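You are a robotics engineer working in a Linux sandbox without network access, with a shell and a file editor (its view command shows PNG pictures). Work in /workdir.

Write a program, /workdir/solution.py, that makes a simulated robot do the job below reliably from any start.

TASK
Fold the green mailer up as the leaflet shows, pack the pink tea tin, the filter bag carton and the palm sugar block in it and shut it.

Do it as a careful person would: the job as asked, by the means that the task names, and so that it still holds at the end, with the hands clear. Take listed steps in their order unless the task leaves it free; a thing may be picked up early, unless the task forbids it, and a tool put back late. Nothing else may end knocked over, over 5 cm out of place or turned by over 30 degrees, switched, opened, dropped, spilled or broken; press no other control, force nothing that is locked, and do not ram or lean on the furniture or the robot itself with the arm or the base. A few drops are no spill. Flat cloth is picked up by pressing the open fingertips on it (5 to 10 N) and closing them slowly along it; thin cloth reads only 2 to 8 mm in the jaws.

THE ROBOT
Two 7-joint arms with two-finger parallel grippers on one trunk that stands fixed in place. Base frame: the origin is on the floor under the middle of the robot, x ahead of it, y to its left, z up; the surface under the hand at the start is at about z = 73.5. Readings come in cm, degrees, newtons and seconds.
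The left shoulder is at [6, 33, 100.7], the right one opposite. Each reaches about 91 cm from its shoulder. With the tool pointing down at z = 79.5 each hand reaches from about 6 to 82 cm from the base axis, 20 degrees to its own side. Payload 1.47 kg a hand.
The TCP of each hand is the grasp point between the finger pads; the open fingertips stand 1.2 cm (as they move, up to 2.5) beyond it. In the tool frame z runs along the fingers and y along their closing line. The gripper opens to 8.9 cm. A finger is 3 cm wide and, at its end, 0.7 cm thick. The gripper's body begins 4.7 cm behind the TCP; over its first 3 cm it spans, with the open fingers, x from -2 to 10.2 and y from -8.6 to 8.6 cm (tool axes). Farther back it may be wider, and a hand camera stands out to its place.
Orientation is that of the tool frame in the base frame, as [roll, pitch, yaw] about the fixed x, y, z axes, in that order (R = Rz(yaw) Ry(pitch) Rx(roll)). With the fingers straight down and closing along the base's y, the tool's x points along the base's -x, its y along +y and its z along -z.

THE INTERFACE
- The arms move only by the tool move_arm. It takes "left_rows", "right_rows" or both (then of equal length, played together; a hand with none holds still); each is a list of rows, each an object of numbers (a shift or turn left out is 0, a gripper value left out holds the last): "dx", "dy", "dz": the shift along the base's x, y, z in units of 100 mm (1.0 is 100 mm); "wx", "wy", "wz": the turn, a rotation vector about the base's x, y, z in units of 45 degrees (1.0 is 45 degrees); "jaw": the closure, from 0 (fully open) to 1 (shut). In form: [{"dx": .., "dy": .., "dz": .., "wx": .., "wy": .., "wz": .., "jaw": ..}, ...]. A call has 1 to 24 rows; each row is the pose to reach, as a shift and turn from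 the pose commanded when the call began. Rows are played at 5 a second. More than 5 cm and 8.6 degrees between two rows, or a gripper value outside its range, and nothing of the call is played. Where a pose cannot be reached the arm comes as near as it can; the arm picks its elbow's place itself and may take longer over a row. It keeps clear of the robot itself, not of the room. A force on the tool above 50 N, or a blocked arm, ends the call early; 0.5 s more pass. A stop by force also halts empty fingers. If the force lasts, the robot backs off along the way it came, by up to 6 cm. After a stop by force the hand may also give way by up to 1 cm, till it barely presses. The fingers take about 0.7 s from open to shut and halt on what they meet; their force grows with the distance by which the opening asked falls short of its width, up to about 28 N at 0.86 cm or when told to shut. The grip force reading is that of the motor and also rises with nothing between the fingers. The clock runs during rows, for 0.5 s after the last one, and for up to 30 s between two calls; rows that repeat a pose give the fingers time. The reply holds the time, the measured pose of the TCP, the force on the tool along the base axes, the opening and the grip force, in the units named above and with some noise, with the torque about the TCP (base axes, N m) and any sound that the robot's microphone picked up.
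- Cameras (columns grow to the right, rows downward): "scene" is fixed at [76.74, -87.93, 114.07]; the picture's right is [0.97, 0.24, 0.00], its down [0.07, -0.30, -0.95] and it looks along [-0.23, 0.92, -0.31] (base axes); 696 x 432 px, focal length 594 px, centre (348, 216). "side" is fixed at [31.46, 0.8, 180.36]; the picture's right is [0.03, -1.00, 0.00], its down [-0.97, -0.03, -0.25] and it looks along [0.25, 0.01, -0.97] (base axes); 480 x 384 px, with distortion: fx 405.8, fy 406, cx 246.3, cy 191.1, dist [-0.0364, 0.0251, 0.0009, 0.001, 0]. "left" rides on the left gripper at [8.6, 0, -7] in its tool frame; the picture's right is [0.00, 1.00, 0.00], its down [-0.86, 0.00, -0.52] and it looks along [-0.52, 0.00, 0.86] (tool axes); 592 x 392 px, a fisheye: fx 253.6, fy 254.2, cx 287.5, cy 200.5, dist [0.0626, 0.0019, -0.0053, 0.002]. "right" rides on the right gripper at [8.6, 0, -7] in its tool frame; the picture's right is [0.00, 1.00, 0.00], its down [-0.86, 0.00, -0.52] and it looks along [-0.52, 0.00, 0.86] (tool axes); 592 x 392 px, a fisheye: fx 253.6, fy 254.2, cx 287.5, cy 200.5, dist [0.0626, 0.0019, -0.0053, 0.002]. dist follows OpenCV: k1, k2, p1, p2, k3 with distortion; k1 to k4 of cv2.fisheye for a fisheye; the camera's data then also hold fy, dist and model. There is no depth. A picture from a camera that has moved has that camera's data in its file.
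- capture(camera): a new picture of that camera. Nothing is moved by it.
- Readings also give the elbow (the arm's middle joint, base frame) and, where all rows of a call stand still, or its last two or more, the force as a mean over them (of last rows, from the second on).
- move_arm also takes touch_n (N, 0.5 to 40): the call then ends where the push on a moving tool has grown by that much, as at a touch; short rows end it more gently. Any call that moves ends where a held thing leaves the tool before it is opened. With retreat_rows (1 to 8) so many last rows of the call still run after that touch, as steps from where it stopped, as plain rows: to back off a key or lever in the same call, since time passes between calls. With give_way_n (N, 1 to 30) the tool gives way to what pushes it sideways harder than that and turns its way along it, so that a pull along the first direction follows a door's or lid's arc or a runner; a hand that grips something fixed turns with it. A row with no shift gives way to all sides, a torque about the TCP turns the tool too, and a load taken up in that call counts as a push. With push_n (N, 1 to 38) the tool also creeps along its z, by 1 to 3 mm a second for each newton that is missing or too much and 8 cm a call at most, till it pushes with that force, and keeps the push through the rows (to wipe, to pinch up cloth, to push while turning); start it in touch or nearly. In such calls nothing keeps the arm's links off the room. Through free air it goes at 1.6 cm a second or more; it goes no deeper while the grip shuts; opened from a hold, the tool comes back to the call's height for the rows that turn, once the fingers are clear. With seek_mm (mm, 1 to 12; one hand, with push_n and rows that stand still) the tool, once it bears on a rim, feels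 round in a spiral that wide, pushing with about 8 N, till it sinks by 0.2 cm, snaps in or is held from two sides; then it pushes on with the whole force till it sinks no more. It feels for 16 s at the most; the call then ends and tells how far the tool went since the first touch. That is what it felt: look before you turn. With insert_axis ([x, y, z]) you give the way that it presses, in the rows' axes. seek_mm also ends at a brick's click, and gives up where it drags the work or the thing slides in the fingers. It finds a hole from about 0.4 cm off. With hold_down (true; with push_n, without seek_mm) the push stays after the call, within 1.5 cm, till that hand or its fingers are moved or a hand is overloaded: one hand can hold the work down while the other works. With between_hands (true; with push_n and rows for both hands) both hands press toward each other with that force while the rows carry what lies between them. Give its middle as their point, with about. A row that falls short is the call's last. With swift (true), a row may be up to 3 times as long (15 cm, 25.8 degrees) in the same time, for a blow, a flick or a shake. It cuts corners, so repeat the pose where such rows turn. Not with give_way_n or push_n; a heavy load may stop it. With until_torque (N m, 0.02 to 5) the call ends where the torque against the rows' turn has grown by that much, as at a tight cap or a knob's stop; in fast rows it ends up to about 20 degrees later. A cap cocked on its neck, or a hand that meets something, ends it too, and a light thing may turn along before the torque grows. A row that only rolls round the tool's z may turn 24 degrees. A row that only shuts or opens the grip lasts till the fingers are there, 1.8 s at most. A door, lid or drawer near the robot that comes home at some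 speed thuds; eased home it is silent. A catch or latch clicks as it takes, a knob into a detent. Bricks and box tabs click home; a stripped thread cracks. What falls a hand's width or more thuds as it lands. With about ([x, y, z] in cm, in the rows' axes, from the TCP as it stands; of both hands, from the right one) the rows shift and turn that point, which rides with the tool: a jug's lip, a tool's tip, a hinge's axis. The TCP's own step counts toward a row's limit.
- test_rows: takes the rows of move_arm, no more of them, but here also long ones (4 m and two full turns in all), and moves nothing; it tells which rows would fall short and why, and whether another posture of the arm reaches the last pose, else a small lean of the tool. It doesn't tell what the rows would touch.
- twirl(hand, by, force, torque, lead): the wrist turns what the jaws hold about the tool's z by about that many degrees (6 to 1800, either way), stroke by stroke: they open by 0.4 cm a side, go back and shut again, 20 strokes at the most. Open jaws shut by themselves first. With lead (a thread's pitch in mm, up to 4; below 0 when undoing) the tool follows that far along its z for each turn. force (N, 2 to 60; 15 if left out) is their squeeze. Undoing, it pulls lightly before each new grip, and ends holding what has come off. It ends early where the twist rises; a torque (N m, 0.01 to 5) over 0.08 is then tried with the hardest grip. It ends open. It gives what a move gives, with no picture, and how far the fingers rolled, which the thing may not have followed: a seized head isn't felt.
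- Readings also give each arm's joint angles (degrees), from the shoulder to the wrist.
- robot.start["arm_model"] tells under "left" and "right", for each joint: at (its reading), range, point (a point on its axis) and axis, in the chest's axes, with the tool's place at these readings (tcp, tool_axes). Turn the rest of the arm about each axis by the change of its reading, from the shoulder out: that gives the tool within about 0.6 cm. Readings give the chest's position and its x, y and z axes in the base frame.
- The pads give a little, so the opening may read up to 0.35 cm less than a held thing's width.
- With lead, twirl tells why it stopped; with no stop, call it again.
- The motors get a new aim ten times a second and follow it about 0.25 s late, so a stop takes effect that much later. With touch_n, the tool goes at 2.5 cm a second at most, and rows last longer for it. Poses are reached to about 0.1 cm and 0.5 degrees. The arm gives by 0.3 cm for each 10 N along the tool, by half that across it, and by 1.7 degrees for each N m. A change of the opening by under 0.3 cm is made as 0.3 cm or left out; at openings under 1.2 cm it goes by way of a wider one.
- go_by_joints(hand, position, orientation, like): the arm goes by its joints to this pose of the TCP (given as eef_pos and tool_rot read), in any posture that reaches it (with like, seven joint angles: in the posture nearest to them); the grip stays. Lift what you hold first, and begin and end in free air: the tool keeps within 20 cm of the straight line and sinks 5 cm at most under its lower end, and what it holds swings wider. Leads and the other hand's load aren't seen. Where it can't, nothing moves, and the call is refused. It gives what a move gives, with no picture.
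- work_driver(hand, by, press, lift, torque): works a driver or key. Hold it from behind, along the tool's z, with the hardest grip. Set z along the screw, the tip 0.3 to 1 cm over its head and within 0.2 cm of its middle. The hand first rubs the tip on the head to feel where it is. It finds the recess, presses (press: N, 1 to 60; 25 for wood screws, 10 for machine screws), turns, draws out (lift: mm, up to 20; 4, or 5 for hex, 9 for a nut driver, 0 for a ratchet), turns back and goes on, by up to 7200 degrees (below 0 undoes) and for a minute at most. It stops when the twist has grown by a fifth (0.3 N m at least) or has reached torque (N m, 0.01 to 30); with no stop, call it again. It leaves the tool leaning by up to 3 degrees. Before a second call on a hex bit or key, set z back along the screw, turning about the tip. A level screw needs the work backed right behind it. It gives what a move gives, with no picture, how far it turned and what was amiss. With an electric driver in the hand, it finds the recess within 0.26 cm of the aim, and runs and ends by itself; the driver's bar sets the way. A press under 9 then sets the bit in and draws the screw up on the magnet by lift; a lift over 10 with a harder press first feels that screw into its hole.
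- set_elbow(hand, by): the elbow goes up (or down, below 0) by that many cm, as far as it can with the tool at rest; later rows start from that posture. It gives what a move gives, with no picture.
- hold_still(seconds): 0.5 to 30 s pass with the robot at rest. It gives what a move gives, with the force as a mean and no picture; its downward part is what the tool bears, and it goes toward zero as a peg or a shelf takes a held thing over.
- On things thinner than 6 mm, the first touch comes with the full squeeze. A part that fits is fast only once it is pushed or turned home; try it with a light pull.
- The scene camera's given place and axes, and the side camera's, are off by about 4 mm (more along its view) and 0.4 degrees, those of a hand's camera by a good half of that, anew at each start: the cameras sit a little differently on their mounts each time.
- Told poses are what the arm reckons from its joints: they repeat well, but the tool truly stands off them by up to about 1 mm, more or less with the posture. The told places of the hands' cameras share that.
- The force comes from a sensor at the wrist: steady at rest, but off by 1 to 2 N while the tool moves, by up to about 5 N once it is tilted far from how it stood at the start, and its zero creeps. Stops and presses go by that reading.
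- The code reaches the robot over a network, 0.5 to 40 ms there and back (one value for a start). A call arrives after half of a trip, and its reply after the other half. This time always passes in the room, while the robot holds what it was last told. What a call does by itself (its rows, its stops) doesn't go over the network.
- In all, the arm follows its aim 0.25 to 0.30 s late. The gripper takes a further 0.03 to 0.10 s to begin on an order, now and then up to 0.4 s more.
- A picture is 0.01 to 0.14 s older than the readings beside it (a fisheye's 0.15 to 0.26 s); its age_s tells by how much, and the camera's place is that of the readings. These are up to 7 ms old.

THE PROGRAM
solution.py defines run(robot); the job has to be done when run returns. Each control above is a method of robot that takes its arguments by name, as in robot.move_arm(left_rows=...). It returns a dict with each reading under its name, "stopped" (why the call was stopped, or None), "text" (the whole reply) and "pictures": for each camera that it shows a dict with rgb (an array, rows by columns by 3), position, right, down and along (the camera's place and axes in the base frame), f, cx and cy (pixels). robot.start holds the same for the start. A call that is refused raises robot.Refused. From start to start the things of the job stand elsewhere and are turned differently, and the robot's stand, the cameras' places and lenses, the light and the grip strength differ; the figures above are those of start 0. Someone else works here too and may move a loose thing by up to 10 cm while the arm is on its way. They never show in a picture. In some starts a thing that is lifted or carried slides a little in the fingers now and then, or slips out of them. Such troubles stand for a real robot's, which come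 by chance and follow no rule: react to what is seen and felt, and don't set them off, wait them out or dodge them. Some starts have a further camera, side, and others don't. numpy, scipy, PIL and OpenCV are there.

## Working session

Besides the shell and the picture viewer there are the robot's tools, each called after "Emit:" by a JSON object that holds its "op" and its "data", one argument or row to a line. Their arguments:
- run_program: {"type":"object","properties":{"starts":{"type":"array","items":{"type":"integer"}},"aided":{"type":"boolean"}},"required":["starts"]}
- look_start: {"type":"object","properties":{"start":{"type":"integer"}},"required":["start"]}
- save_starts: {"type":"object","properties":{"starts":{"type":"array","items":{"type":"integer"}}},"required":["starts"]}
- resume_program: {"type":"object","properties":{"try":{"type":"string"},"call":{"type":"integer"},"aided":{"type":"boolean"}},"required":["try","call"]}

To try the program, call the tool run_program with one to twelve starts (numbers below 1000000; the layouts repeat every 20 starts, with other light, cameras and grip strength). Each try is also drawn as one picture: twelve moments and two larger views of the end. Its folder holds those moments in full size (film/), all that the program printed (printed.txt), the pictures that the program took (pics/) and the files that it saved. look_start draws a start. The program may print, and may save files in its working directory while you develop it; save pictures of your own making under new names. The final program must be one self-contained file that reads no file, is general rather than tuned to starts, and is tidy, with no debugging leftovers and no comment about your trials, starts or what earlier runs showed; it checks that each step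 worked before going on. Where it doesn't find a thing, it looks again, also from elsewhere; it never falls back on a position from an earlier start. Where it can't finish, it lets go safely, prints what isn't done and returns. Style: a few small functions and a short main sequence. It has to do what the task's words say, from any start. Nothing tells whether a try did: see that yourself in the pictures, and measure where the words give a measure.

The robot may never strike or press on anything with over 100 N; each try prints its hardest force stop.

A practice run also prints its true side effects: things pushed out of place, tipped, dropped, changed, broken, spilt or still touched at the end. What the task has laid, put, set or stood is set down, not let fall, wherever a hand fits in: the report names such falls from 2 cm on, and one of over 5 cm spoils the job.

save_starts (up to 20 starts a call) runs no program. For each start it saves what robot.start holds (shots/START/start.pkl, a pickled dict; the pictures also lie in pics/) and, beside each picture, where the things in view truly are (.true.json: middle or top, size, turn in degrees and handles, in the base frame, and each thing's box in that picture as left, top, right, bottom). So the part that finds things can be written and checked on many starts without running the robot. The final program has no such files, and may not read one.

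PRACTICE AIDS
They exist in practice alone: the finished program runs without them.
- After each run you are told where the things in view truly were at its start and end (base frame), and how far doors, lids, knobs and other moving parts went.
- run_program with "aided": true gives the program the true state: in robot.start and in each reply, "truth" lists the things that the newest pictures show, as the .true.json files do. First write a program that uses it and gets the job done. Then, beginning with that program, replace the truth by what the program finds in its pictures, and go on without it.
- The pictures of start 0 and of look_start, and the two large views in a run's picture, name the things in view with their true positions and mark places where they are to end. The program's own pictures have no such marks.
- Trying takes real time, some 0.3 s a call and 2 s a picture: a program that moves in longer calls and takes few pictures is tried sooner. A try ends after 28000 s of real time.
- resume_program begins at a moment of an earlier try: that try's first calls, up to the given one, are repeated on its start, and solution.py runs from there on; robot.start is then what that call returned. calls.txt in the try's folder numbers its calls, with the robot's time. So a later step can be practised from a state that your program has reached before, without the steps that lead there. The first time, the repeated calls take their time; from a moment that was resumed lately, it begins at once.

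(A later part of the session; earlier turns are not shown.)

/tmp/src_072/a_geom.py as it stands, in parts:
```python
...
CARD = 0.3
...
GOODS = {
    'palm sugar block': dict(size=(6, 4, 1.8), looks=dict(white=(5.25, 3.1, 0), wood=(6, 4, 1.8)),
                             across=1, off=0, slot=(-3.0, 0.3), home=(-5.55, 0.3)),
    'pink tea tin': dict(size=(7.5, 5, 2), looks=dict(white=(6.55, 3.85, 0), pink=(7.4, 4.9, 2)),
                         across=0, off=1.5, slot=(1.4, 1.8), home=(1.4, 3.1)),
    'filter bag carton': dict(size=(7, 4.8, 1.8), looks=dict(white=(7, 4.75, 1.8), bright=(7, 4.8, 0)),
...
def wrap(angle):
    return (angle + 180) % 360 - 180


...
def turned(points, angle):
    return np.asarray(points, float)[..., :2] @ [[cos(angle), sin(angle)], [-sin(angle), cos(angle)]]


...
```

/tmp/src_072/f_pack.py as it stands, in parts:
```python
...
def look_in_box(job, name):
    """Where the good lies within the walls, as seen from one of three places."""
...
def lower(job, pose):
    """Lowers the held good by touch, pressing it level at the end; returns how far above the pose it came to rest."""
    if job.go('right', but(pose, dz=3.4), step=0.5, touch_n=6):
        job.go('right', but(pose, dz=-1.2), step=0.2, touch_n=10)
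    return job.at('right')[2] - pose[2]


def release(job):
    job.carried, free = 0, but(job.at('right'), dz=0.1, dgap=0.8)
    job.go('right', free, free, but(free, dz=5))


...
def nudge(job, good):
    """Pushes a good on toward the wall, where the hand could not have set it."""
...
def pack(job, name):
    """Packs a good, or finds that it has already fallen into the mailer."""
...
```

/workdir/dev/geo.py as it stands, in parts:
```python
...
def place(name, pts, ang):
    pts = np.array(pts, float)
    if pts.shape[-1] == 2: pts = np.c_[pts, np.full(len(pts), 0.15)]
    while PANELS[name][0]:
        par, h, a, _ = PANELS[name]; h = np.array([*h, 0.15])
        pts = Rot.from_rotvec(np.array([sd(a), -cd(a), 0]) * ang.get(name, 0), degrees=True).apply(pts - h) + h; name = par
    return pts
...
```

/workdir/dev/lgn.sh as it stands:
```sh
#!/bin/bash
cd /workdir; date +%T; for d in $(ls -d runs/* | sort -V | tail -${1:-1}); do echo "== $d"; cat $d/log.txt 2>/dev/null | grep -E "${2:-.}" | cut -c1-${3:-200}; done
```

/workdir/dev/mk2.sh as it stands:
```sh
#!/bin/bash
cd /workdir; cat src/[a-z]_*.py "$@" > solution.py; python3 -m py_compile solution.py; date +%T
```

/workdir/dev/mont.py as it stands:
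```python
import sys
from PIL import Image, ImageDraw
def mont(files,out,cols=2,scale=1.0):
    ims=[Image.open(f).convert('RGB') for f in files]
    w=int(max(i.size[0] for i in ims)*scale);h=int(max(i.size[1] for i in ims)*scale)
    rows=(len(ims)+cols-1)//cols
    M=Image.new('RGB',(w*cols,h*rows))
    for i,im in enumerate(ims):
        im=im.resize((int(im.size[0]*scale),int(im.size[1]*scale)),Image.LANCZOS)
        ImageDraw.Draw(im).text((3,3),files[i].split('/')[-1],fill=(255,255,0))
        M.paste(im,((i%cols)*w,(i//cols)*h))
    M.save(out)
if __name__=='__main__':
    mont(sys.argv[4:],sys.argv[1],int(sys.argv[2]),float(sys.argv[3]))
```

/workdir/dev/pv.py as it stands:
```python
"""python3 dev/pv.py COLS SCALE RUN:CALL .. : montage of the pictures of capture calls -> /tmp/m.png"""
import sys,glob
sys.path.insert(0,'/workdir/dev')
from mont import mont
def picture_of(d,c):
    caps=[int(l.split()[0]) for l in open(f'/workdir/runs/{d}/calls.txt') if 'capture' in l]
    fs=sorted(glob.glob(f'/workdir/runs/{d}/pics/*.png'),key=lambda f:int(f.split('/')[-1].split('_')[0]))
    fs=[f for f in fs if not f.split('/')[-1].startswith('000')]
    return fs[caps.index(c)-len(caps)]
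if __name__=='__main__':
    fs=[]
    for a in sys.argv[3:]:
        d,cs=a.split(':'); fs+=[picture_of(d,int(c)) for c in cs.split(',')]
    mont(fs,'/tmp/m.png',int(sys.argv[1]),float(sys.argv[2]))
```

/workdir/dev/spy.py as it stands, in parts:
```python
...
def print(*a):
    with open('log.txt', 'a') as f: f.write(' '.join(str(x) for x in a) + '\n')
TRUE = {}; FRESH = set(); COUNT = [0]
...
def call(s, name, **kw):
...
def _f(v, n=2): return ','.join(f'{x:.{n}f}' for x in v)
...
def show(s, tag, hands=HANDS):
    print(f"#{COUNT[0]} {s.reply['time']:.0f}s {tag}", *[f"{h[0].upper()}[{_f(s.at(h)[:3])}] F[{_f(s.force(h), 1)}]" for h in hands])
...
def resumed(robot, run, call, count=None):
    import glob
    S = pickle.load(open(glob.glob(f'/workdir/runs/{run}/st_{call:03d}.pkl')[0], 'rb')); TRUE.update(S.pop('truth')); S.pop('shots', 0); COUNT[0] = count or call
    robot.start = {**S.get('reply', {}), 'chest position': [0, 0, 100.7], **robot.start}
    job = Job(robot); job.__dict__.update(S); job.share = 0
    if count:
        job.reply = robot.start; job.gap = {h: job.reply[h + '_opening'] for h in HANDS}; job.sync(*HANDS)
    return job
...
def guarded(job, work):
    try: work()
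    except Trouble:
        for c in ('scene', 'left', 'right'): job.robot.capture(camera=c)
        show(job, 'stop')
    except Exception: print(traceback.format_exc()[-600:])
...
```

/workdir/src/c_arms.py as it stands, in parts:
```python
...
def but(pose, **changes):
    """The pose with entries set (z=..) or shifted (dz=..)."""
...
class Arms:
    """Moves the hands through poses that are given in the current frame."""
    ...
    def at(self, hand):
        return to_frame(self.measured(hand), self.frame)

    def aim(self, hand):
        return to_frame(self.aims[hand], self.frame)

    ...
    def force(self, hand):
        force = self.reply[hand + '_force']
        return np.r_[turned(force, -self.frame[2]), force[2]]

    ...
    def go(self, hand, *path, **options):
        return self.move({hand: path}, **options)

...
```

```bash
cd /workdir && for d in runs/067_* runs/068_* runs/073_*; do echo -n "${d:5}: "; grep "goods" $d/log.txt | sed 's/  goods //; s/ z0.3//g' | awk '{printf "%s %s | ", $1, $2} END {print $3,$4,$5,$6}'; done; sed -n 40,83p runs/073_start76/log.txt | cut -c1-170
```

```text
067_start41: pa[-5.2,0.3 1] | pa[-5.4,0.3 0] | pa[-5.7,0.3 -2] | pi[1.3,3.1 0] fi[1.5,-2.1 1]
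067_start43: pa[-5.5,0.1 1] | pa[-5.5,0.1 1] | pa[-5.8,0.2 -2] | pi[1.4,3.2 0] fi[1.4,-2.3 1]
067_start49: pa[-5.1,0.3 0] | pa[-5.2,0.2 0] | pa[-5.3,0.3 -1] | pi[1.4,3.1 0] fi[1.4,-2.2 -1]
067_start50: pa[-5.1,0.3 1] | pa[-5.5,0.4 0] | pa[-5.8,0.4 -3] | pi[1.4,3.1 0] fi[1.4,-2.2 0]
067_start53: pa[-5.2,0.2 0] | pa[-5.6,0.3 0] | pa[-5.8,0.2 -3] | pi[1.4,3.0 0] fi[1.4,-2.4 1]
067_start54:    
067_start55: pa[-5.1,0.2 1] | pa[-5.6,0.3 1] | pa[-5.7,0.3 -2] | pi[1.4,3.0 0] fi[1.4,-2.2 1]
067_start56: pa[-5.2,0.2 1] | pa[-5.5,0.3 0] | pa[-5.7,0.3 -2] | pi[1.4,3.1 0] fi[1.4,-2.4 1]
067_start57: pa[-5.2,0.4 1] | pa[-5.5,0.4 1] | pa[-5.8,0.4 -2] | pi[1.3,3.1 1] fi[1.4,-2.4 1]
067_start58: pa[-5.2,0.5 1] | pa[-5.5,0.6 0] | pa[-5.8,0.5 -3] | pi[1.4,3.0 0] fi[1.4,-2.2 0]
068_start49: pa[-5.2,0.4 0] | pa[-5.4,0.6 0] | pa[-5.7,0.6 -3] | pi[1.5,3.0 0] fi[1.5,-2.1 0]
068_start51: pa[-5.2,0.7 0] | pa[-5.4,0.7 0] | pa[-5.7,0.7 -3] | pi[1.4,3.1 0] fi[1.6,-2.3 0]
068_start52: pa[-5.3,0.3 0] | pa[-4.1,0.4 2] | pa[-4.1,0.4 2] | pi[1.5,3.0 -1] fi[1.3,-2.1 0]
068_start54: pa[-5.2,0.2 0] | pa[-5.3,0.3 0] | pa[-5.3,0.3 0] | pi[1.5,3.0 -1] fi[1.4,-2.4 1]
068_start59: pa[-5.3,0.5 0] | pa[-5.5,0.5 0] | pa[-5.8,0.4 -2] | pi[1.5,3.0 0] fi[1.4,-2.3 0]
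068_start60: pa[-5.3,0.4 1] | pa[-5.5,0.4 0] | pa[-5.8,0.5 -3] | pi[1.4,3.0 0] fi[1.3,-2.3 0]
068_start61: pa[-5.1,0.2 0] | pa[-5.6,0.2 0] | pa[-5.9,0.3 -3] | pi[1.4,3.1 0] fi[1.2,-2.3 0]
068_start62: pa[-5.2,0.3 0] | pa[-5.5,0.4 0] | pa[-5.5,0.4 0] | pi[1.3,3.1 -1] fi[1.2,-2.2 1]
068_start63: pa[-5.0,0.3 0] | pa[-5.3,0.3 -1] | pa[-5.6,0.3 -3] | pi[1.5,3.0 0] fi[1.5,-2.3 0]
068_start65: pa[-5.1,0.3 0] | pa[-5.5,0.3 0] | pa[-5.6,0.4 -1] | pi[1.4,3.0 0] fi[1.4,-2.1 0]
068_start66: pa[-5.0,0.4 1] | pa[-5.2,0.4 0] | pa[-5.2,0.4 0] | pi[1.4,3.1 0] fi[1.4,-2.4 0]
068_start68: pa[-5.2,0.5 0] | pa[-5.3,0.5 0] | pa[-5.7,0.6 -4] | pi[1.4,3.1 0] fi[1.4,-2.3 0]
073_start69:    
073_start70: pa[-5.1,0.4 1] | pa[-5.4,0.4 1] | pa[-5.5,0.4 1] | pi[1.4,3.0 0] fi[1.4,-2.2 2]
073_start71:    
073_start72: pa[-5.2,0.1 1] |    
073_start73: pa[-5.1,0.3 1] | pa[-5.5,0.3 0] | pa[-5.6,0.4 1] | pi[1.4,3.0 0] fi[1.2,-2.3 1]
073_start74: pa[-5.2,0.4 0] | pa[-5.1,0.4 0] | pa[-5.2,0.5 1] | pi[1.3,2.9 0] fi[1.5,-2.2 1]
073_start75: pa[-5.2,0.4 1] | pa[-5.5,0.5 0] | pa[-5.7,0.6 0] | pi[1.3,2.9 1] fi[1.3,-2.2 1]
073_start76: pa[-5.9,0.4 1] | pa[-6.2,0.3 0] | pa[-6.2,0.2 0] | pi[1.2,2.9 1] fi[1.5,-2.2 1]
073_start77: pa[-4.9,0.4 0] | pa[-5.1,0.5 0] | pa[-5.2,0.6 0] | pi[1.3,2.9 0] fi[1.3,-2.1 1]
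073_start78: pa[-4.9,0.5 1] | pa[-5.0,0.6 1] | pa[-5.3,0.6 0] | pi[1.5,2.9 1] fi[1.4,-2.1 1]
073_start79: pa[-5.2,0.4 1] | pa[-5.5,0.5 0] | pa[-5.7,0.6 -2] | pi[1.4,2.9 0] fi[1.4,-2.3 0]
073_start80:    
#202 368s confirm [48.1,19.2,-88.8] q0.91 err[-0.14,0.22 1.2]
   TROUBLE 202 the palm sugar block has slipped from the fingers < put:998 pack:1046
pack: the palm sugar block has slipped from the fingers
#205 368s stop L[-16.87,-1.62,24.06] F[-0.3,0.2,-0.6] R[20.15,-2.95,11.52] F[1.0,-0.3,0.5]
#211 379s overview [48.2,19.2,-89.4] q0.93 err[-0.05,0.34 0.6]
#215 387s stand_by [48.3,19.1,-89.3] q0.87 err[-0.02,0.38 0.7]
#218 good palm s 1.72 0.0,-0.1,-0.2,0.0 ([54.9, -11.7, 75.3], 0)
#221 good palm s 1.79 0.1,-0.0,-0.4,0.0 ([54.9, -11.7, 75.3], 0)
#223 good palm s 1.78 0.1,-0.1,-0.7,0.0 ([54.9, -11.7, 75.3], 0)
   ! 228 move_arm stopped in row 18 (right hand): the held thing left the tool; the commanded pose is now the measured one
#231 412s confirm [48.1,19.2,-88.9] q0.92 err[-0.08,0.19 1.1]
   TROUBLE 231 the palm sugar block has slipped from the fingers < put:998 pack:1046
pack: the palm sugar block has slipped from the fingers
#234 412s stop L[-16.92,-1.69,23.99] F[-0.3,0.1,-0.6] R[20.06,-3.02,11.49] F[0.7,0.2,0.8]
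#240 422s overview [48.4,19.2,-89.2] q0.97 err[-0.06,0.52 0.8]
#244 429s stand_by [48.4,19.1,-89.3] q0.87 err[-0.03,0.53 0.7]
#247 good palm s 1.59 0.4,-0.6,-0.5,0.9 ([45.6, -8.9, 74.4], 0)
#250 good palm s 1.62 0.0,0.0,-0.2,0.0 ([45.6, -8.9, 74.4], 0)
#252 good palm s 1.73 0.1,0.1,-0.1,0.0 ([45.6, -8.9, 74.4], 0)
#260 454s confirm [48.1,19.1,-89.0] q0.91 err[-0.02,0.16 1.0]
#263 457s confirm [48.0,19.1,-89.0] q0.76 err[-0.02,0.11 1.0]
#275 478s look_in_box [48.2,19.0,-89.0] q0.87 err[0.06,0.29 1.0]
#275 good palm s 1.72 -0.0,-0.1,0.4,0.0 ([48.3, 25.0, 74.7], 0)
  goods pa[-5.9,0.4 1 z0.3]
step pack palm sugar block True #275
#280 482s stand_by [48.4,19.1,-89.2] q0.87 err[0.01,0.45 0.8]
#283 good pink t 1.73 -0.0,-0.2,0.3,0.0 ([57.5, -29.0, 75.4], 0)
#286 good pink t 1.83 0.0,0.0,0.0,0.0 ([57.5, -29.0, 75.4], 0)
#288 good pink t 1.74 -0.0,-0.0,0.0,0.0 ([57.5, -29.0, 75.4], 0)
#295 508s confirm [48.1,19.2,-88.8] q0.91 err[-0.05,0.20 1.2]
#298 510s confirm [48.0,19.2,-89.2] q0.78 err[-0.07,0.10 0.8]
#310 530s look_in_box [48.3,19.1,-89.2] q0.87 err[0.04,0.39 0.8]
#310 good pink t 1.75 0.1,-0.0,0.2,0.0 ([50.9, 17.9, 74.8], 0)
  goods pa[-6.2,0.3 0 z0.3] pi[1.2,3.0 1 z0.3]
step pack pink tea tin True #310
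#315 534s stand_by [48.3,19.1,-89.3] q0.88 err[0.03,0.44 0.7]
#318 good filter 1.73 0.0,-0.0,0.4,0.0 ([56.1, -20.1, 75.3], 0)
#321 good filter 1.77 0.0,0.1,0.2,0.0 ([56.1, -20.1, 75.3], 0)
#323 good filter 1.69 0.0,-0.0,-0.0,0.0 ([56.1, -20.1, 75.3], 0)
#330 560s confirm [48.0,19.2,-89.0] q0.90 err[-0.09,0.15 1.0]
#333 562s confirm [48.1,19.1,-88.8] q0.81 err[0.04,0.19 1.2]
#341 576s look_in_box [48.2,19.2,-89.1] q0.90 err[-0.05,0.17 0.9]
#341 good filter 1.77 -0.1,-0.1,0.2,2.0 ([45.8, 17.6, 74.7], 0)
  goods pa[-6.2,0.2 0 z0.3] pi[1.2,2.9 1 z0.3] fi[1.5,-2.2 1 z0.3]
```

```bash
cd /workdir && cat >> dev/spy.py <<'E'
def goods_line():
    m = TRUE['green mailer']
    return ' '.join(f"{n[:2]}[{_f(turned(np.subtract(TRUE[n]['centre'][:2], m['centre'][:2]), -m['yaw']), 1)} {wrap(2 * (TRUE[n]['yaw'] - m['yaw'] - 90 * GOODS[n]['across'])) / 2:.0f} z{TRUE[n]['foot_top_z'][0] - 73.5:.1f}-{TRUE[n]['foot_top_z'][1] - 73.5:.1f}]" for n in GOODS if n in FRESH) + f" box{m['centre'][:2]},{m['yaw']}"
def traced_goods(job):
    _move = Arms.move
    def move(s, *a, **k):
        r = _move(s, *a, **k)
        keep = s.reply['text']; FRESH.clear()
        for c in ('left', 'right'): s.call('capture', camera=c)
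        s.reply['text'] = keep
        print(f"#{COUNT[0]} {s.reply['time']:.0f}s {traceback.extract_stack()[-3].name}", f"R[{_f(s.at('right')[:3])}] F[{_f(s.force('right'), 0)}] o{s.reply['right_opening']:.1f}", goods_line())
        return r
    Arms.move = move
E
cat > dev/f3.py <<'E'
def run(robot):
    job = resumed(robot, '073_start76', 263)
    traced_goods(job)
    def work():
        good = GOODS['palm sugar block']; down = but(job.aim('right'), z=0.5); show(job, 'begin', ['right'])
        job.go('right', but(down, z=6.5), step=1)
        print('rest', lower(job, down)); release(job); nudge(job, good); look_in_box(job, 'palm sugar block')
        pack(job, 'pink tea tin')
    guarded(job, work)
E
dev/mk2.sh dev/spy.py dev/f3.py; sed -n 263,276p runs/073_start76/calls.txt;  python3 dev/pv.py 3 1 073_start76:262,263,274,275,309,310
```

```text
20:20:34
263 457.2 s capture
264 458.6 s move_arm
265 460.0 s move_arm
266 464.9 s move_arm
267 466.7 s move_arm
268 468.5 s move_arm
269 470.6 s move_arm
270 473.1 s move_arm
271 475.1 s move_arm
272 477.0 s move_arm
273 478.1 s go_by_joints
274 478.1 s capture
275 478.2 s capture
276 479.8 s move_arm
```

View /tmp/m.png

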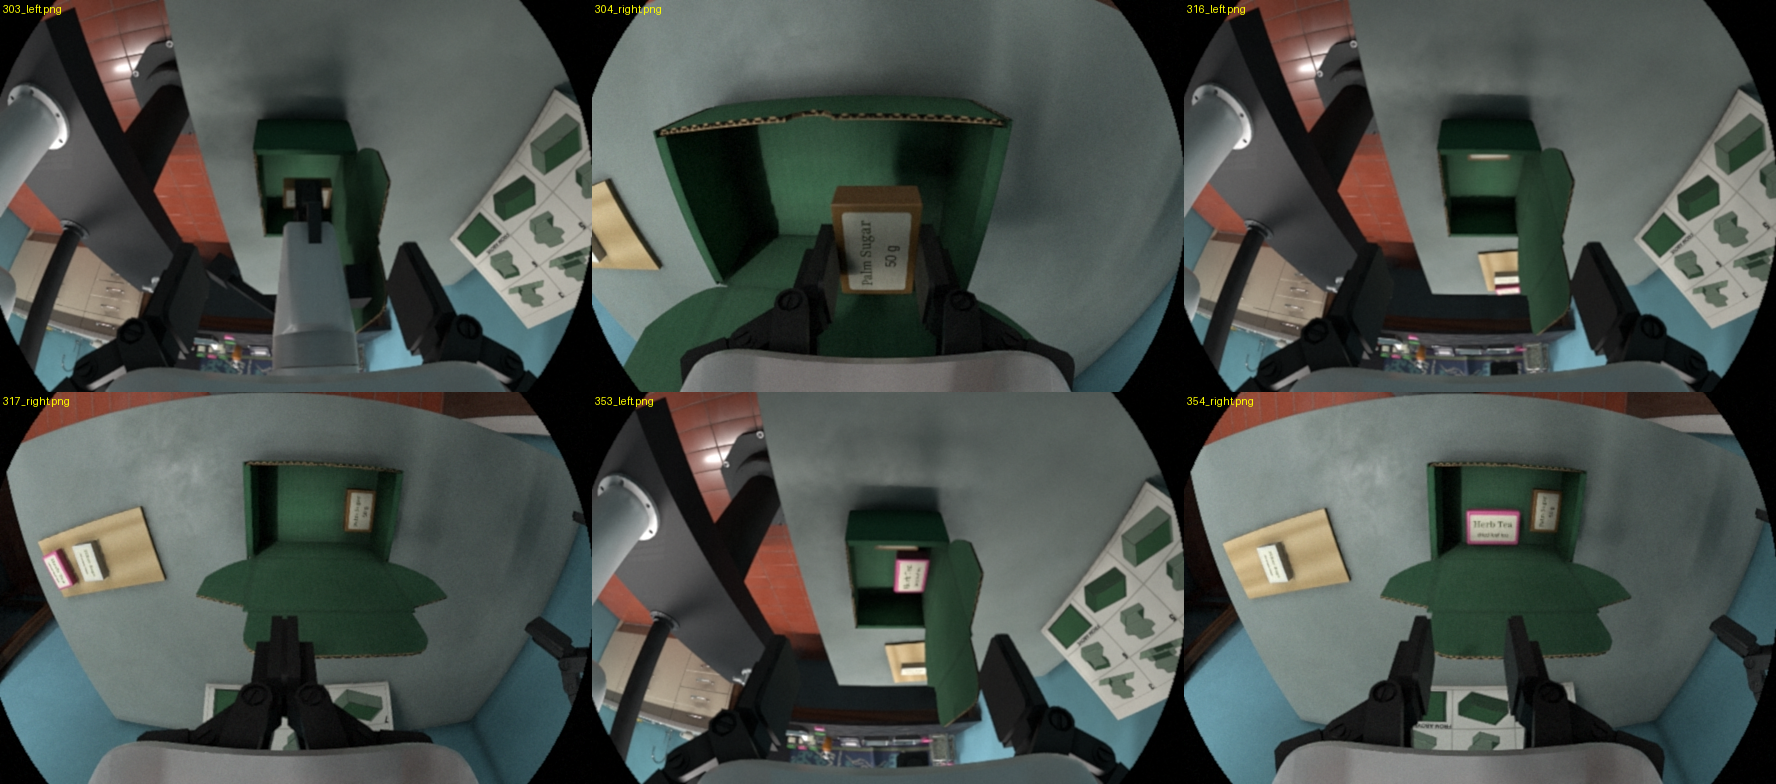

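Emit:
{"op": "resume_program", "data": {
  "try": "073_start76",
  "call": 263,
  "aided": true
}}

```text
start 76: the program ran to its end; ended at 531 s after 101 calls; force stops 0; side effects: none; picture: runs/080_start76/film.png
truly, at the start (base frame, cm): green mailer middle [50.2, 12.3, 73.6], turned 1.0 degrees; pink tea tin middle [57.5, -29.0, 75.4], turned 13.0 degrees; green mailer inside top [50.2, 12.7, 73.8], turned 1.0 degrees; filter bag carton middle [56.1, -20.1, 75.3], turned 4.0 degrees; palm sugar block middle [54.7, -11.2, 75.3], turned 12.0 degrees; green mailer left outer wall middle [37.7, 12.0, 73.6], turned to -0.0 degrees (shut 90.0, open 0.0); green mailer left back ear middle [38.4, 21.0, 73.6], turned to 0.0 degrees (shut 90.0, open 0.0); green mailer back wall middle [50.0, 21.4, 73.6], turned to -0.0 degrees (shut 90.0, open 0.0); green mailer left wall top middle [34.2, 11.9, 73.6], turned to -0.0 degrees (shut 90.0, open 0.0); order board middle [56.1, -20.1, 73.9], turned 9.0 degrees; green mailer left front ear middle [38.8, 3.1, 73.6], turned to -0.0 degrees (shut 90.0, open 0.0); green mailer front wall middle [50.4, 3.3, 73.6], turned to 0.0 degrees (shut 90.0, open 0.0); green mailer left inner wall middle [30.8, 11.9, 73.6], turned to -0.0 degrees (shut 90.0, open 0.0); green mailer left lid wing middle [39.3, 30.1, 73.6], turned to 0.0 degrees (shut 90.0, open 0.0); green mailer lid middle [49.8, 30.3, 73.6], turned to -0.0 degrees (shut 90.0, open 0.0); green mailer right outer wall middle [62.7, 12.6, 73.6], turned to -0.0 degrees (shut 90.0, open 0.0)
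truly, at the end (base frame, cm): green mailer middle [48.0, 19.2, 73.6], turned -90.0 degrees; pink tea tin middle [51.0, 17.8, 74.8], turned 91.0 degrees; green mailer inside top [48.4, 19.2, 73.8], turned -90.0 degrees; filter bag carton middle [56.1, -20.1, 75.3], turned 4.0 degrees; palm sugar block middle [48.4, 24.6, 74.7], turned -179.0 degrees; green mailer tuck flap middle [54.3, 19.2, 94.2], turned to 0.7 degrees (shut 90.0, open 0.0); green mailer left lid wing middle [54.0, 29.7, 85.8], turned to 0.7 degrees (shut 90.0, open 0.0); green mailer lid middle [54.1, 19.2, 85.7], turned to -0.8 degrees (shut 90.0, open 0.0); green mailer right lid wing middle [54.2, 8.7, 85.8], turned to -1.4 degrees (shut 90.0, open 0.0); green mailer left wall top middle [47.9, 28.2, 79.9], turned to 93.4 degrees (shut 90.0, open 0.0); green mailer right wall top middle [48.1, 10.1, 79.9], turned to 93.7 degrees (shut 90.0, open 0.0); green mailer left outer wall middle [47.9, 28.5, 76.8], turned to 89.6 degrees (shut 90.0, open 0.0); green mailer left front ear middle [44.7, 28.2, 76.7], turned to 89.5 degrees (shut 90.0, open 0.0); green mailer left inner wall middle [47.9, 27.8, 76.8], turned to 85.9 degrees (shut 90.0, open 0.0); green mailer left back ear middle [51.2, 28.2, 76.7], turned to 89.5 degrees (shut 90.0, open 0.0); green mailer right inner wall middle [48.1, 10.5, 76.8], turned to 85.6 degrees (shut 90.0, open 0.0)
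truly, parts that move: green mailer left outer wall turns from 90 (shut) to 0 (open) degrees: -0 at the start, -0.2 to 90.4 on the way, 89.6 at the end; green mailer left back ear turns from 90 (shut) to 0 (open) degrees: 0 at the start, -36 to 153.3 on the way, 89.5 at the end; green mailer back wall turns from 90 (shut) to 0 (open) degrees: -0 at the start, -0 to 150.4 on the way, 89.4 at the end; green mailer left wall top turns from 90 (shut) to 0 (open) degrees: -0 at the start, -0.5 to 94.8 on the way, 93.4 at the end; green mailer left front ear turns from 90 (shut) to 0 (open) degrees: -0 at the start, -50.8 to 149 on the way, 89.5 at the end; green mailer front wall turns from 90 (shut) to 0 (open) degrees: 0 at the start, 0 to 152.7 on the way, 90.1 at the end; green mailer left inner wall turns from 90 (shut) to 0 (open) degrees: -0 at the start, -0 to 109.4 on the way, 85.9 at the end; green mailer left lid wing turns from 90 (shut) to 0 (open) degrees: 0 at the start, 0 to 0.8 on the way, 0.7 at the end
```

```bash
cd /workdir && dev/lgn.sh 1
```

```text
20:25:35
== runs/080_start76
#263 457s begin R[-3.05,0.37,7.90] F[0.3,-0.0,-0.3]
#266 458s work R[-3.03,0.38,6.38] F[0,-0,0] o4.0 pa[-3.0,0.4 1 z5.1-6.9] pi[48.1,9.6 -77 z0.9-2.9] fi[39.2,8.2 -86 z0.9-2.7] box[47.9, 19.1],-90.0
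#269 460s lower R[-3.03,0.42,3.89] F[0,0,0] o4.0 pa[-3.1,0.4 1 z2.6-4.4] pi[48.1,9.6 -77 z0.9-2.9] fi[39.2,8.2 -86 z0.9-2.7] box[47.9, 19.1],-90.0
#272 464s lower R[-3.10,0.45,1.58] F[1,-1,1] o4.0 pa[-3.1,0.4 1 z0.3-2.1] pi[48.1,9.5 -77 z0.9-2.9] fi[39.2,8.1 -86 z0.9-2.7] box[48.0, 19.1],-90.0
rest 1.0770672514981783
#275 466s release R[-2.97,0.43,6.60] F[0,-0,1] o4.5 pa[-3.1,0.4 1 z0.3-2.1] pi[48.1,9.5 -77 z0.9-2.9] fi[39.2,8.1 -86 z0.9-2.7] box[48.0, 19.1],-90.0
#278 468s nudge R[0.77,0.28,4.95] F[0,0,1] o0.0 pa[-3.1,0.4 1 z0.3-2.1] pi[48.1,9.5 -77 z0.9-2.9] fi[39.2,8.1 -86 z0.9-2.7] box[48.0, 19.1],-90.0
#281 471s nudge R[0.77,0.18,1.41] F[0,0,1] o0.0 pa[-3.1,0.4 1 z0.3-2.1] pi[48.1,9.5 -77 z0.9-2.9] fi[39.2,8.1 -86 z0.9-2.7] box[48.0, 19.1],-90.0
#284 474s nudge R[-2.26,0.17,2.30] F[0,-0,1] o0.0 pa[-5.3,0.3 1 z0.3-2.1] pi[48.1,9.5 -77 z0.9-2.9] fi[39.2,8.1 -86 z0.9-2.7] box[48.0, 19.1],-90.0
#287 476s nudge R[0.71,0.17,9.91] F[0,-0,0] o0.0 pa[-5.3,0.3 1 z0.3-2.1] pi[48.1,9.5 -77 z0.9-2.9] fi[39.2,8.1 -86 z0.9-2.7] box[48.0, 19.1],-90.0
#290 478s look_in_box R[2.57,-1.31,27.90] F[-0,0,-0] o0.0 pa[-5.3,0.3 1 z0.3-2.1] pi[48.1,9.5 -77 z0.9-2.9] fi[39.2,8.1 -86 z0.9-2.7] box[48.0, 19.1],-90.0
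#293 479s look_in_box [48.3,19.1,-89.1] q0.87 err[0.00,0.27 0.9]
#293 good palm s 1.71 0.1,0.0,-0.0,0.0 ([48.3, 24.4, 74.7], 0)
#296 480s stand_by R[4.83,0.98,28.03] F[1,-0,1] o0.0 pa[-5.3,0.3 1 z0.3-2.1] pi[48.1,9.5 -77 z0.9-2.9] fi[39.2,8.1 -86 z0.9-2.7] box[48.0, 19.1],-90.0
#300 483s stand_by [48.4,19.1,-89.2] q0.87 err[-0.02,0.37 0.8]
#303 485s stand_ready R[4.95,1.12,28.03] F[0,-0,0] o0.0 pa[-5.3,0.3 1 z0.3-2.1] pi[48.1,9.5 -77 z0.9-2.9] fi[39.2,8.1 -86 z0.9-2.7] box[48.0, 19.1],-90.0
#305 good pink t 1.74 0.0,-0.1,0.3,0.0 ([57.5, -29.0, 75.4], 0)
#309 497s pick R[53.23,9.62,13.84] F[1,-0,1] o8.9 pa[-5.3,0.3 1 z0.3-2.1] pi[48.1,9.5 -77 z0.9-2.9] fi[39.2,8.1 -86 z0.9-2.7] box[48.0, 19.1],-90.0
#310 good pink t 1.80 0.0,0.0,0.0,0.0 ([57.5, -29.0, 75.4], 0)
#313 499s pick R[48.68,8.72,5.92] F[1,-0,1] o8.9 pa[-5.3,0.3 1 z0.3-2.1] pi[48.1,9.5 -77 z0.9-2.9] fi[39.2,8.1 -86 z0.9-2.7] box[48.0, 19.1],-90.0
#314 good pink t 1.78 0.1,-0.0,-0.0,0.0 ([57.5, -29.0, 75.4], 0)
#317 500s pick R[46.79,8.35,3.96] F[1,0,1] o8.9 pa[-5.3,0.3 1 z0.3-2.1] pi[48.1,9.5 -77 z0.9-2.9] fi[39.2,8.1 -86 z0.9-2.7] box[48.0, 19.1],-90.0
#320 501s pick R[46.72,8.24,1.63] F[1,-0,1] o8.9 pa[-5.3,0.3 1 z0.3-2.1] pi[48.1,9.5 -77 z0.9-2.9] fi[39.2,8.1 -86 z0.9-2.7] box[48.0, 19.1],-90.0
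#324 504s pick R[46.78,8.28,6.02] F[1,-0,1] o7.5 pa[-5.3,0.3 1 z0.3-2.1] pi[48.1,9.6 -77 z5.8-7.8] fi[39.2,8.1 -86 z0.9-2.7] box[48.0, 19.1],-90.0
#327 509s put R[20.00,-3.01,11.51] F[1,-0,0] o7.5 pa[-5.3,0.3 1 z0.3-2.1] pi[19.9,-0.9 1 z11.2-13.3] fi[39.2,8.1 -86 z0.9-2.7] box[48.0, 19.1],-90.0
#329 509s confirm [48.2,19.2,-88.9] q0.90 err[-0.10,0.16 1.1]
#332 512s put R[1.34,0.31,8.04] F[0,-0,0] o7.5 pa[-5.3,0.3 1 z0.3-2.1] pi[1.2,2.0 1 z7.8-9.8] fi[39.2,8.1 -86 z0.9-2.7] box[48.0, 19.1],-90.0
#334 512s confirm [48.0,19.1,-89.3] q0.86 err[-0.05,0.05 0.7]
#337 514s put R[1.43,0.35,6.50] F[0,-0,0] o7.5 pa[-5.3,0.3 1 z0.3-2.1] pi[1.4,1.9 1 z6.2-8.2] fi[39.2,8.1 -86 z0.9-2.7] box[48.0, 19.1],-90.0
#340 515s lower R[1.39,0.34,3.89] F[0,0,0] o7.5 pa[-5.3,0.3 1 z0.3-2.1] pi[1.3,1.8 0 z3.6-5.6] fi[39.2,8.1 -86 z0.9-2.7] box[48.0, 19.1],-90.0
#343 519s lower R[1.29,0.42,1.51] F[1,-0,2] o7.5 pa[-5.4,0.4 1 z0.3-2.1] pi[1.3,1.9 1 z1.2-3.3] fi[39.3,8.1 -86 z0.9-2.7] box[48.0, 19.2],-90.0
#346 521s release R[1.46,0.34,6.58] F[0,-0,1] o8.2 pa[-5.4,0.4 1 z0.3-2.1] pi[1.4,1.9 1 z0.3-2.3] fi[39.3,8.1 -86 z0.9-2.7] box[48.0, 19.2],-90.0
#349 522s nudge R[1.47,-3.09,4.97] F[0,-0,1] o3.7 pa[-5.4,0.4 1 z0.3-2.1] pi[1.4,1.9 1 z0.3-2.3] fi[39.3,8.1 -86 z0.9-2.7] box[48.0, 19.2],-90.0
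#352 525s nudge R[1.52,-3.10,1.41] F[0,0,0] o3.7 pa[-5.4,0.4 1 z0.3-2.1] pi[1.4,1.9 1 z0.3-2.3] fi[39.3,8.1 -86 z0.9-2.7] box[48.0, 19.2],-90.0
#355 527s nudge R[1.51,-1.37,2.28] F[0,0,1] o3.7 pa[-5.4,0.4 1 z0.3-2.1] pi[1.4,3.0 1 z0.3-2.3] fi[39.3,8.1 -86 z0.9-2.7] box[48.0, 19.2],-90.0
#358 528s nudge R[1.51,-3.04,10.01] F[0,-1,1] o3.7 pa[-5.4,0.4 1 z0.3-2.1] pi[1.4,3.0 1 z0.3-2.3] fi[39.3,8.1 -86 z0.9-2.7] box[48.0, 19.2],-90.0
#361 530s look_in_box R[1.52,-3.09,27.88] F[0,0,0] o3.7 pa[-5.4,0.4 1 z0.3-2.1] pi[1.4,3.0 1 z0.3-2.3] fi[39.3,8.1 -86 z0.9-2.7] box[48.0, 19.2],-90.0
#364 531s look_in_box [48.3,19.1,-89.2] q0.86 err[0.08,0.33 0.8]
#364 good pink t 1.76 0.0,-0.0,-0.6,0.0 ([51.0, 17.8, 74.8], 0)
```

```bash
cd /workdir && grep -E "^#(2[5-9][0-9]|30[0-9]) " runs/073_start71/log.txt | cut -c1-150 | head -14; grep -E "^#(2[6-9][0-9]|30[0-9]) " runs/073_start72/log.txt | cut -c1-150 | head -24; grep capture runs/073_start72/calls.txt | awk '$1>265 && $1<305 {printf "%s ", $1}'; echo;  grep capture runs/073_start71/calls.txt | awk '$1>255 && $1<285 {printf "%s ", $1}'
```

```text
#258 480s confirm [50.4,16.9,-89.4] q0.91 err[-0.22,0.11 0.6]
#261 480s stop L[-16.87,-1.57,24.09] F[0.2,-0.2,-0.6] R[20.11,-2.97,11.47] F[0.1,0.4,-0.1]
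#267 490s overview [50.5,16.8,-89.4] q0.94 err[-0.08,0.21 0.6]
#271 498s stand_by [50.6,16.8,-89.9] q0.86 err[-0.13,0.32 0.1]
#274 good palm s 1.57 -0.2,0.3,4.3,0.0 ([49.5, -10.7, 75.0], 12)
#277 good palm s 1.64 -0.1,0.0,-0.4,0.0 ([49.5, -10.7, 75.0], 12)
#279 good palm s 1.24,0.89 none ([49.5, -10.7, 75.0], 12)
#282 511s stop L[-17.00,-1.99,24.07] F[0.1,-0.1,-0.1] R[27.58,-1.80,4.96] F[0.2,0.1,0.1]
#288 518s overview [51.0,16.8,-91.0] q0.90 err[-0.11,0.74 -1.0]
#292 525s stand_by [50.6,16.8,-89.9] q0.91 err[-0.12,0.31 0.1]
#295 good palm s 1.56 -0.2,0.2,4.4,0.0 ([49.5, -10.7, 75.0], 12)
#298 good palm s 1.62 -0.0,0.1,-1.9,0.0 ([49.5, -10.7, 75.0], 12)
#300 good palm s 1.21,0.88 none ([49.5, -10.7, 75.0], 12)
#303 538s stop L[-16.98,-1.93,24.09] F[-0.2,-0.3,-0.5] R[27.51,-1.60,4.93] F[-0.1,0.0,0.1]
#265 470s confirm [48.1,19.7,-90.3] q0.93 err[0.04,0.07 0.7]
#269 474s confirm [48.1,19.7,-90.6] q0.85 err[-0.05,0.07 0.4]
#272 474s stop L[-16.97,-1.78,24.08] F[0.1,0.5,0.8] R[1.51,0.36,8.04] F[0.6,-0.1,-0.1]
#278 484s overview [48.2,19.7,-91.1] q0.89 err[-0.01,0.16 -0.1]
#282 492s stand_by [48.2,19.6,-90.7] q0.88 err[0.05,0.24 0.3]
#285 good pink t 0.33,0.25 none ([46.4, 4.1, 76.0], 90)
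#287 good pink t 0.69,0.68 none ([46.4, 4.1, 76.0], 90)
#289 good pink t 0.72,0.58 none ([46.4, 4.1, 76.0], 90)
#291 good pink t 0.43,-0.43 none ([46.4, 4.1, 76.0], 90)
#293 good pink t 0.60,0.90 none ([46.4, 4.1, 76.0], 90)
#296 518s look_in_box [48.2,19.7,-90.5] q0.88 err[0.01,0.15 0.5]
#296 good pink t 0.53,-0.48 none ([46.4, 4.1, 76.0], 90)
#300 520s look_in_box [48.2,19.7,-90.2] q0.94 err[0.03,0.17 0.8]
#300 good pink t 0.45,-0.48 none ([46.4, 4.1, 76.0], 90)
#304 524s look_in_box [48.1,19.7,-90.3] q0.94 err[-0.01,0.11 0.7]
#304 good pink t 0.55,-0.49 none ([46.4, 4.1, 76.0], 90)
#307 524s stop L[-16.92,-1.75,24.00] F[0.2,0.7,0.8] R[7.21,3.76,27.00] F[1.0,0.1,-0.7]
268 269 270 271 272 277 278 281 282 285 287 289 291 293 295 296 299 300 303 304 
257 258 259 260 261 266 267 270 271 274 277 279 280 281 282 
```

```bash
cd /workdir && python3 dev/pv.py 3 1 073_start72:270,287,289,293 073_start71:259,274,277,279; sed -n 256,268p runs/073_start72/calls.txt
```

```text
256 458.7 s capture
257 460.4 s move_arm
258 460.4 s capture
259 461.4 s move_arm
260 462.9 s move_arm
261 464.3 s move_arm
262 465.4 s move_arm
263 470.4 s move_arm
264 470.4 s capture
265 470.5 s capture
266 472.3 s move_arm
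267 474.1 s move_arm
268 474.1 s capture
```

View /tmp/m.png

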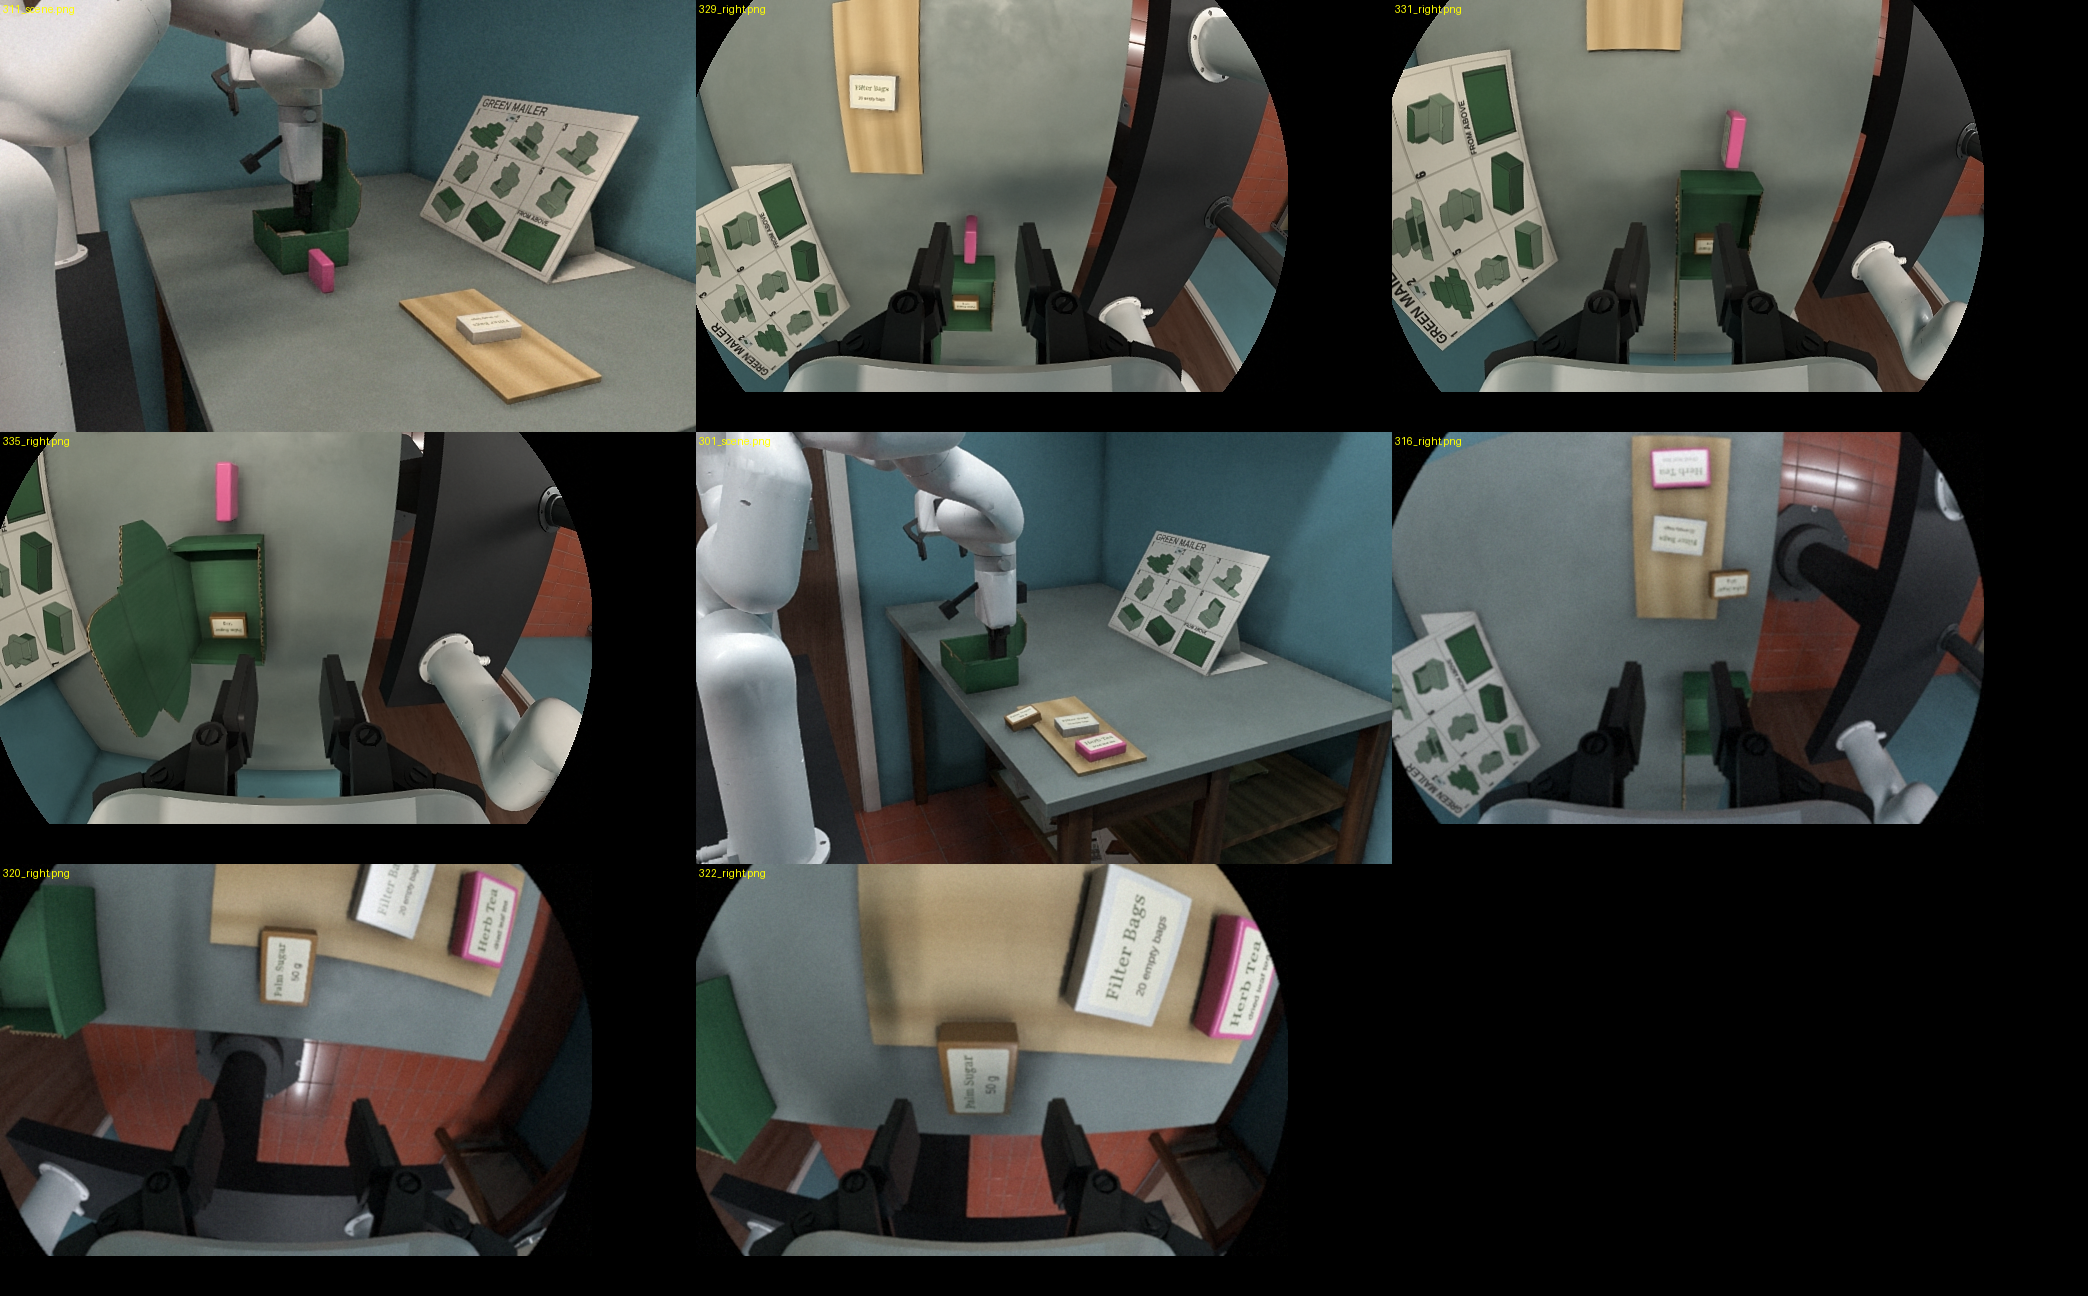

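```bash
cd /workdir && cat > dev/f3.py <<'E'
def drag(job, good, place, home, force=4, gap=2):
    ends = np.array([place[:2], home[:2]])
    offset = np.clip(0, [-4.6, -3.9] - ends.min(0), [4.6, 0.6] - ends.max(0))
    start, end = (np.r_[p + offset, CARD + good['size'][2], -90, 0, 0, gap] for p in ends)
    job.go('right', but(job.aim('right'), z=max(job.aim('right')[2], 9)), but(start, z=9), but(start, dz=0.8), step=3)
    job.go('right', but(start, dz=-0.6), step=0.2, touch_n=2)
    here = job.aim('right')
    job.go('right', here, here, but(end, z=here[2]), but(end, z=here[2]), step=0.3, push_n=force)
    job.go('right', but(job.aim('right'), dz=1), but(job.aim('right'), z=9), step=2)
def run(robot):
    job = resumed(robot, '073_start76', 263)
    traced_goods(job)
    def work():
        good = GOODS['palm sugar block']; down = but(job.aim('right'), z=0.5); show(job, 'begin', ['right'])
        job.go('right', but(down, z=6.5), step=1)
        print('rest', lower(job, down)); release(job)
        drag(job, good, (-3.1, 0.4), (-5.4, 0.3))
        drag(job, good, (-5.4, 0.3), (2, -1.5), 2.5)
        drag(job, good, (2, -1.5), (2, 2), 7)
        drag(job, good, (2, 2), (-5.4, 0.3), 4, 0)
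    guarded(job, work)
E
sed -i "s/for n in GOODS if n in FRESH) + f\" box/for n in GOODS if n in FRESH and abs(TRUE[n]['centre'][1] - m['centre'][1]) < 20) + f\" box/" dev/spy.py
dev/mk2.sh dev/spy.py dev/f3.py
```

```text
20:28:43
```

Emit:
{"op": "resume_program", "data": {
  "try": "073_start76",
  "call": 263,
  "aided": true
}}

```text
start 76: the program ran to its end; ended at 504 s after 62 calls; force stops 0; side effects: none; picture: runs/081_start76/film.png
truly, at the start (base frame, cm): green mailer middle [50.2, 12.3, 73.6], turned 1.0 degrees; pink tea tin middle [57.5, -29.0, 75.4], turned 13.0 degrees; green mailer inside top [50.2, 12.7, 73.8], turned 1.0 degrees; filter bag carton middle [56.1, -20.1, 75.3], turned 4.0 degrees; palm sugar block middle [54.7, -11.2, 75.3], turned 12.0 degrees; green mailer left outer wall middle [37.7, 12.0, 73.6], turned to -0.0 degrees (shut 90.0, open 0.0); green mailer left back ear middle [38.4, 21.0, 73.6], turned to 0.0 degrees (shut 90.0, open 0.0); green mailer back wall middle [50.0, 21.4, 73.6], turned to -0.0 degrees (shut 90.0, open 0.0); green mailer left wall top middle [34.2, 11.9, 73.6], turned to -0.0 degrees (shut 90.0, open 0.0); order board middle [56.1, -20.1, 73.9], turned 9.0 degrees; green mailer left front ear middle [38.8, 3.1, 73.6], turned to -0.0 degrees (shut 90.0, open 0.0); green mailer front wall middle [50.4, 3.3, 73.6], turned to 0.0 degrees (shut 90.0, open 0.0); green mailer left inner wall middle [30.8, 11.9, 73.6], turned to -0.0 degrees (shut 90.0, open 0.0); green mailer left lid wing middle [39.3, 30.1, 73.6], turned to 0.0 degrees (shut 90.0, open 0.0); green mailer lid middle [49.8, 30.3, 73.6], turned to -0.0 degrees (shut 90.0, open 0.0); green mailer right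 outer wall middle [62.7, 12.6, 73.6], turned to -0.0 degrees (shut 90.0, open 0.0)
truly, at the end (base frame, cm): green mailer middle [48.1, 19.2, 73.6], turned -89.0 degrees; pink tea tin middle [57.5, -29.0, 75.4], turned 13.0 degrees; green mailer inside top [48.5, 19.2, 73.8], turned -89.0 degrees; filter bag carton middle [56.1, -20.1, 75.3], turned 4.0 degrees; palm sugar block middle [49.2, 24.3, 74.7], turned -178.0 degrees; green mailer left wall top middle [48.0, 28.2, 79.9], turned to 93.4 degrees (shut 90.0, open 0.0); green mailer lid middle [54.3, 19.3, 85.7], turned to -1.4 degrees (shut 90.0, open 0.0); green mailer left inner wall middle [48.0, 27.8, 76.8], turned to 86.0 degrees (shut 90.0, open 0.0); green mailer left outer wall middle [48.0, 28.6, 76.8], turned to 89.6 degrees (shut 90.0, open 0.0); green mailer left lid wing middle [54.1, 29.9, 85.8], turned to 0.7 degrees (shut 90.0, open 0.0); green mailer front wall middle [42.3, 19.1, 76.8], turned to 90.1 degrees (shut 90.0, open 0.0); green mailer back wall middle [54.1, 19.3, 76.8], turned to 89.4 degrees (shut 90.0, open 0.0); green mailer tuck flap middle [54.6, 19.3, 94.2], turned to 0.7 degrees (shut 90.0, open 0.0); green mailer right wall top middle [48.3, 10.2, 79.9], turned to 93.7 degrees (shut 90.0, open 0.0); green mailer right inner wall middle [48.3, 10.6, 76.8], turned to 85.6 degrees (shut 90.0, open 0.0); green mailer right outer wall middle [48.3, 9.9, 76.8], turned to 89.6 degrees (shut 90.0, open 0.0)
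truly, parts that move: green mailer left outer wall turns from 90 (shut) to 0 (open) degrees: -0 at the start, -0 to 89.6 on the way, 89.6 at the end; green mailer left back ear turns from 90 (shut) to 0 (open) degrees: 0 at the start, 0 to 0 on the way, 0 at the end; green mailer back wall turns from 90 (shut) to 0 (open) degrees: -0 at the start, -0 to 89.4 on the way, 89.4 at the end; green mailer left wall top turns from 90 (shut) to 0 (open) degrees: -0 at the start, -0 to 93.4 on the way, 93.4 at the end; green mailer left front ear turns from 90 (shut) to 0 (open) degrees: -0 at the start, -0 to 89.5 on the way, 89.5 at the end; green mailer front wall turns from 90 (shut) to 0 (open) degrees: 0 at the start, 0 to 90.1 on the way, 90.1 at the end; green mailer left inner wall turns from 90 (shut) to 0 (open) degrees: -0 at the start, -0 to 86 on the way, 86 at the end; green mailer left lid wing turns from 90 (shut) to 0 (open) degrees: 0 at the start, 0 to 0.7 on the way, 0.7 at the end
```

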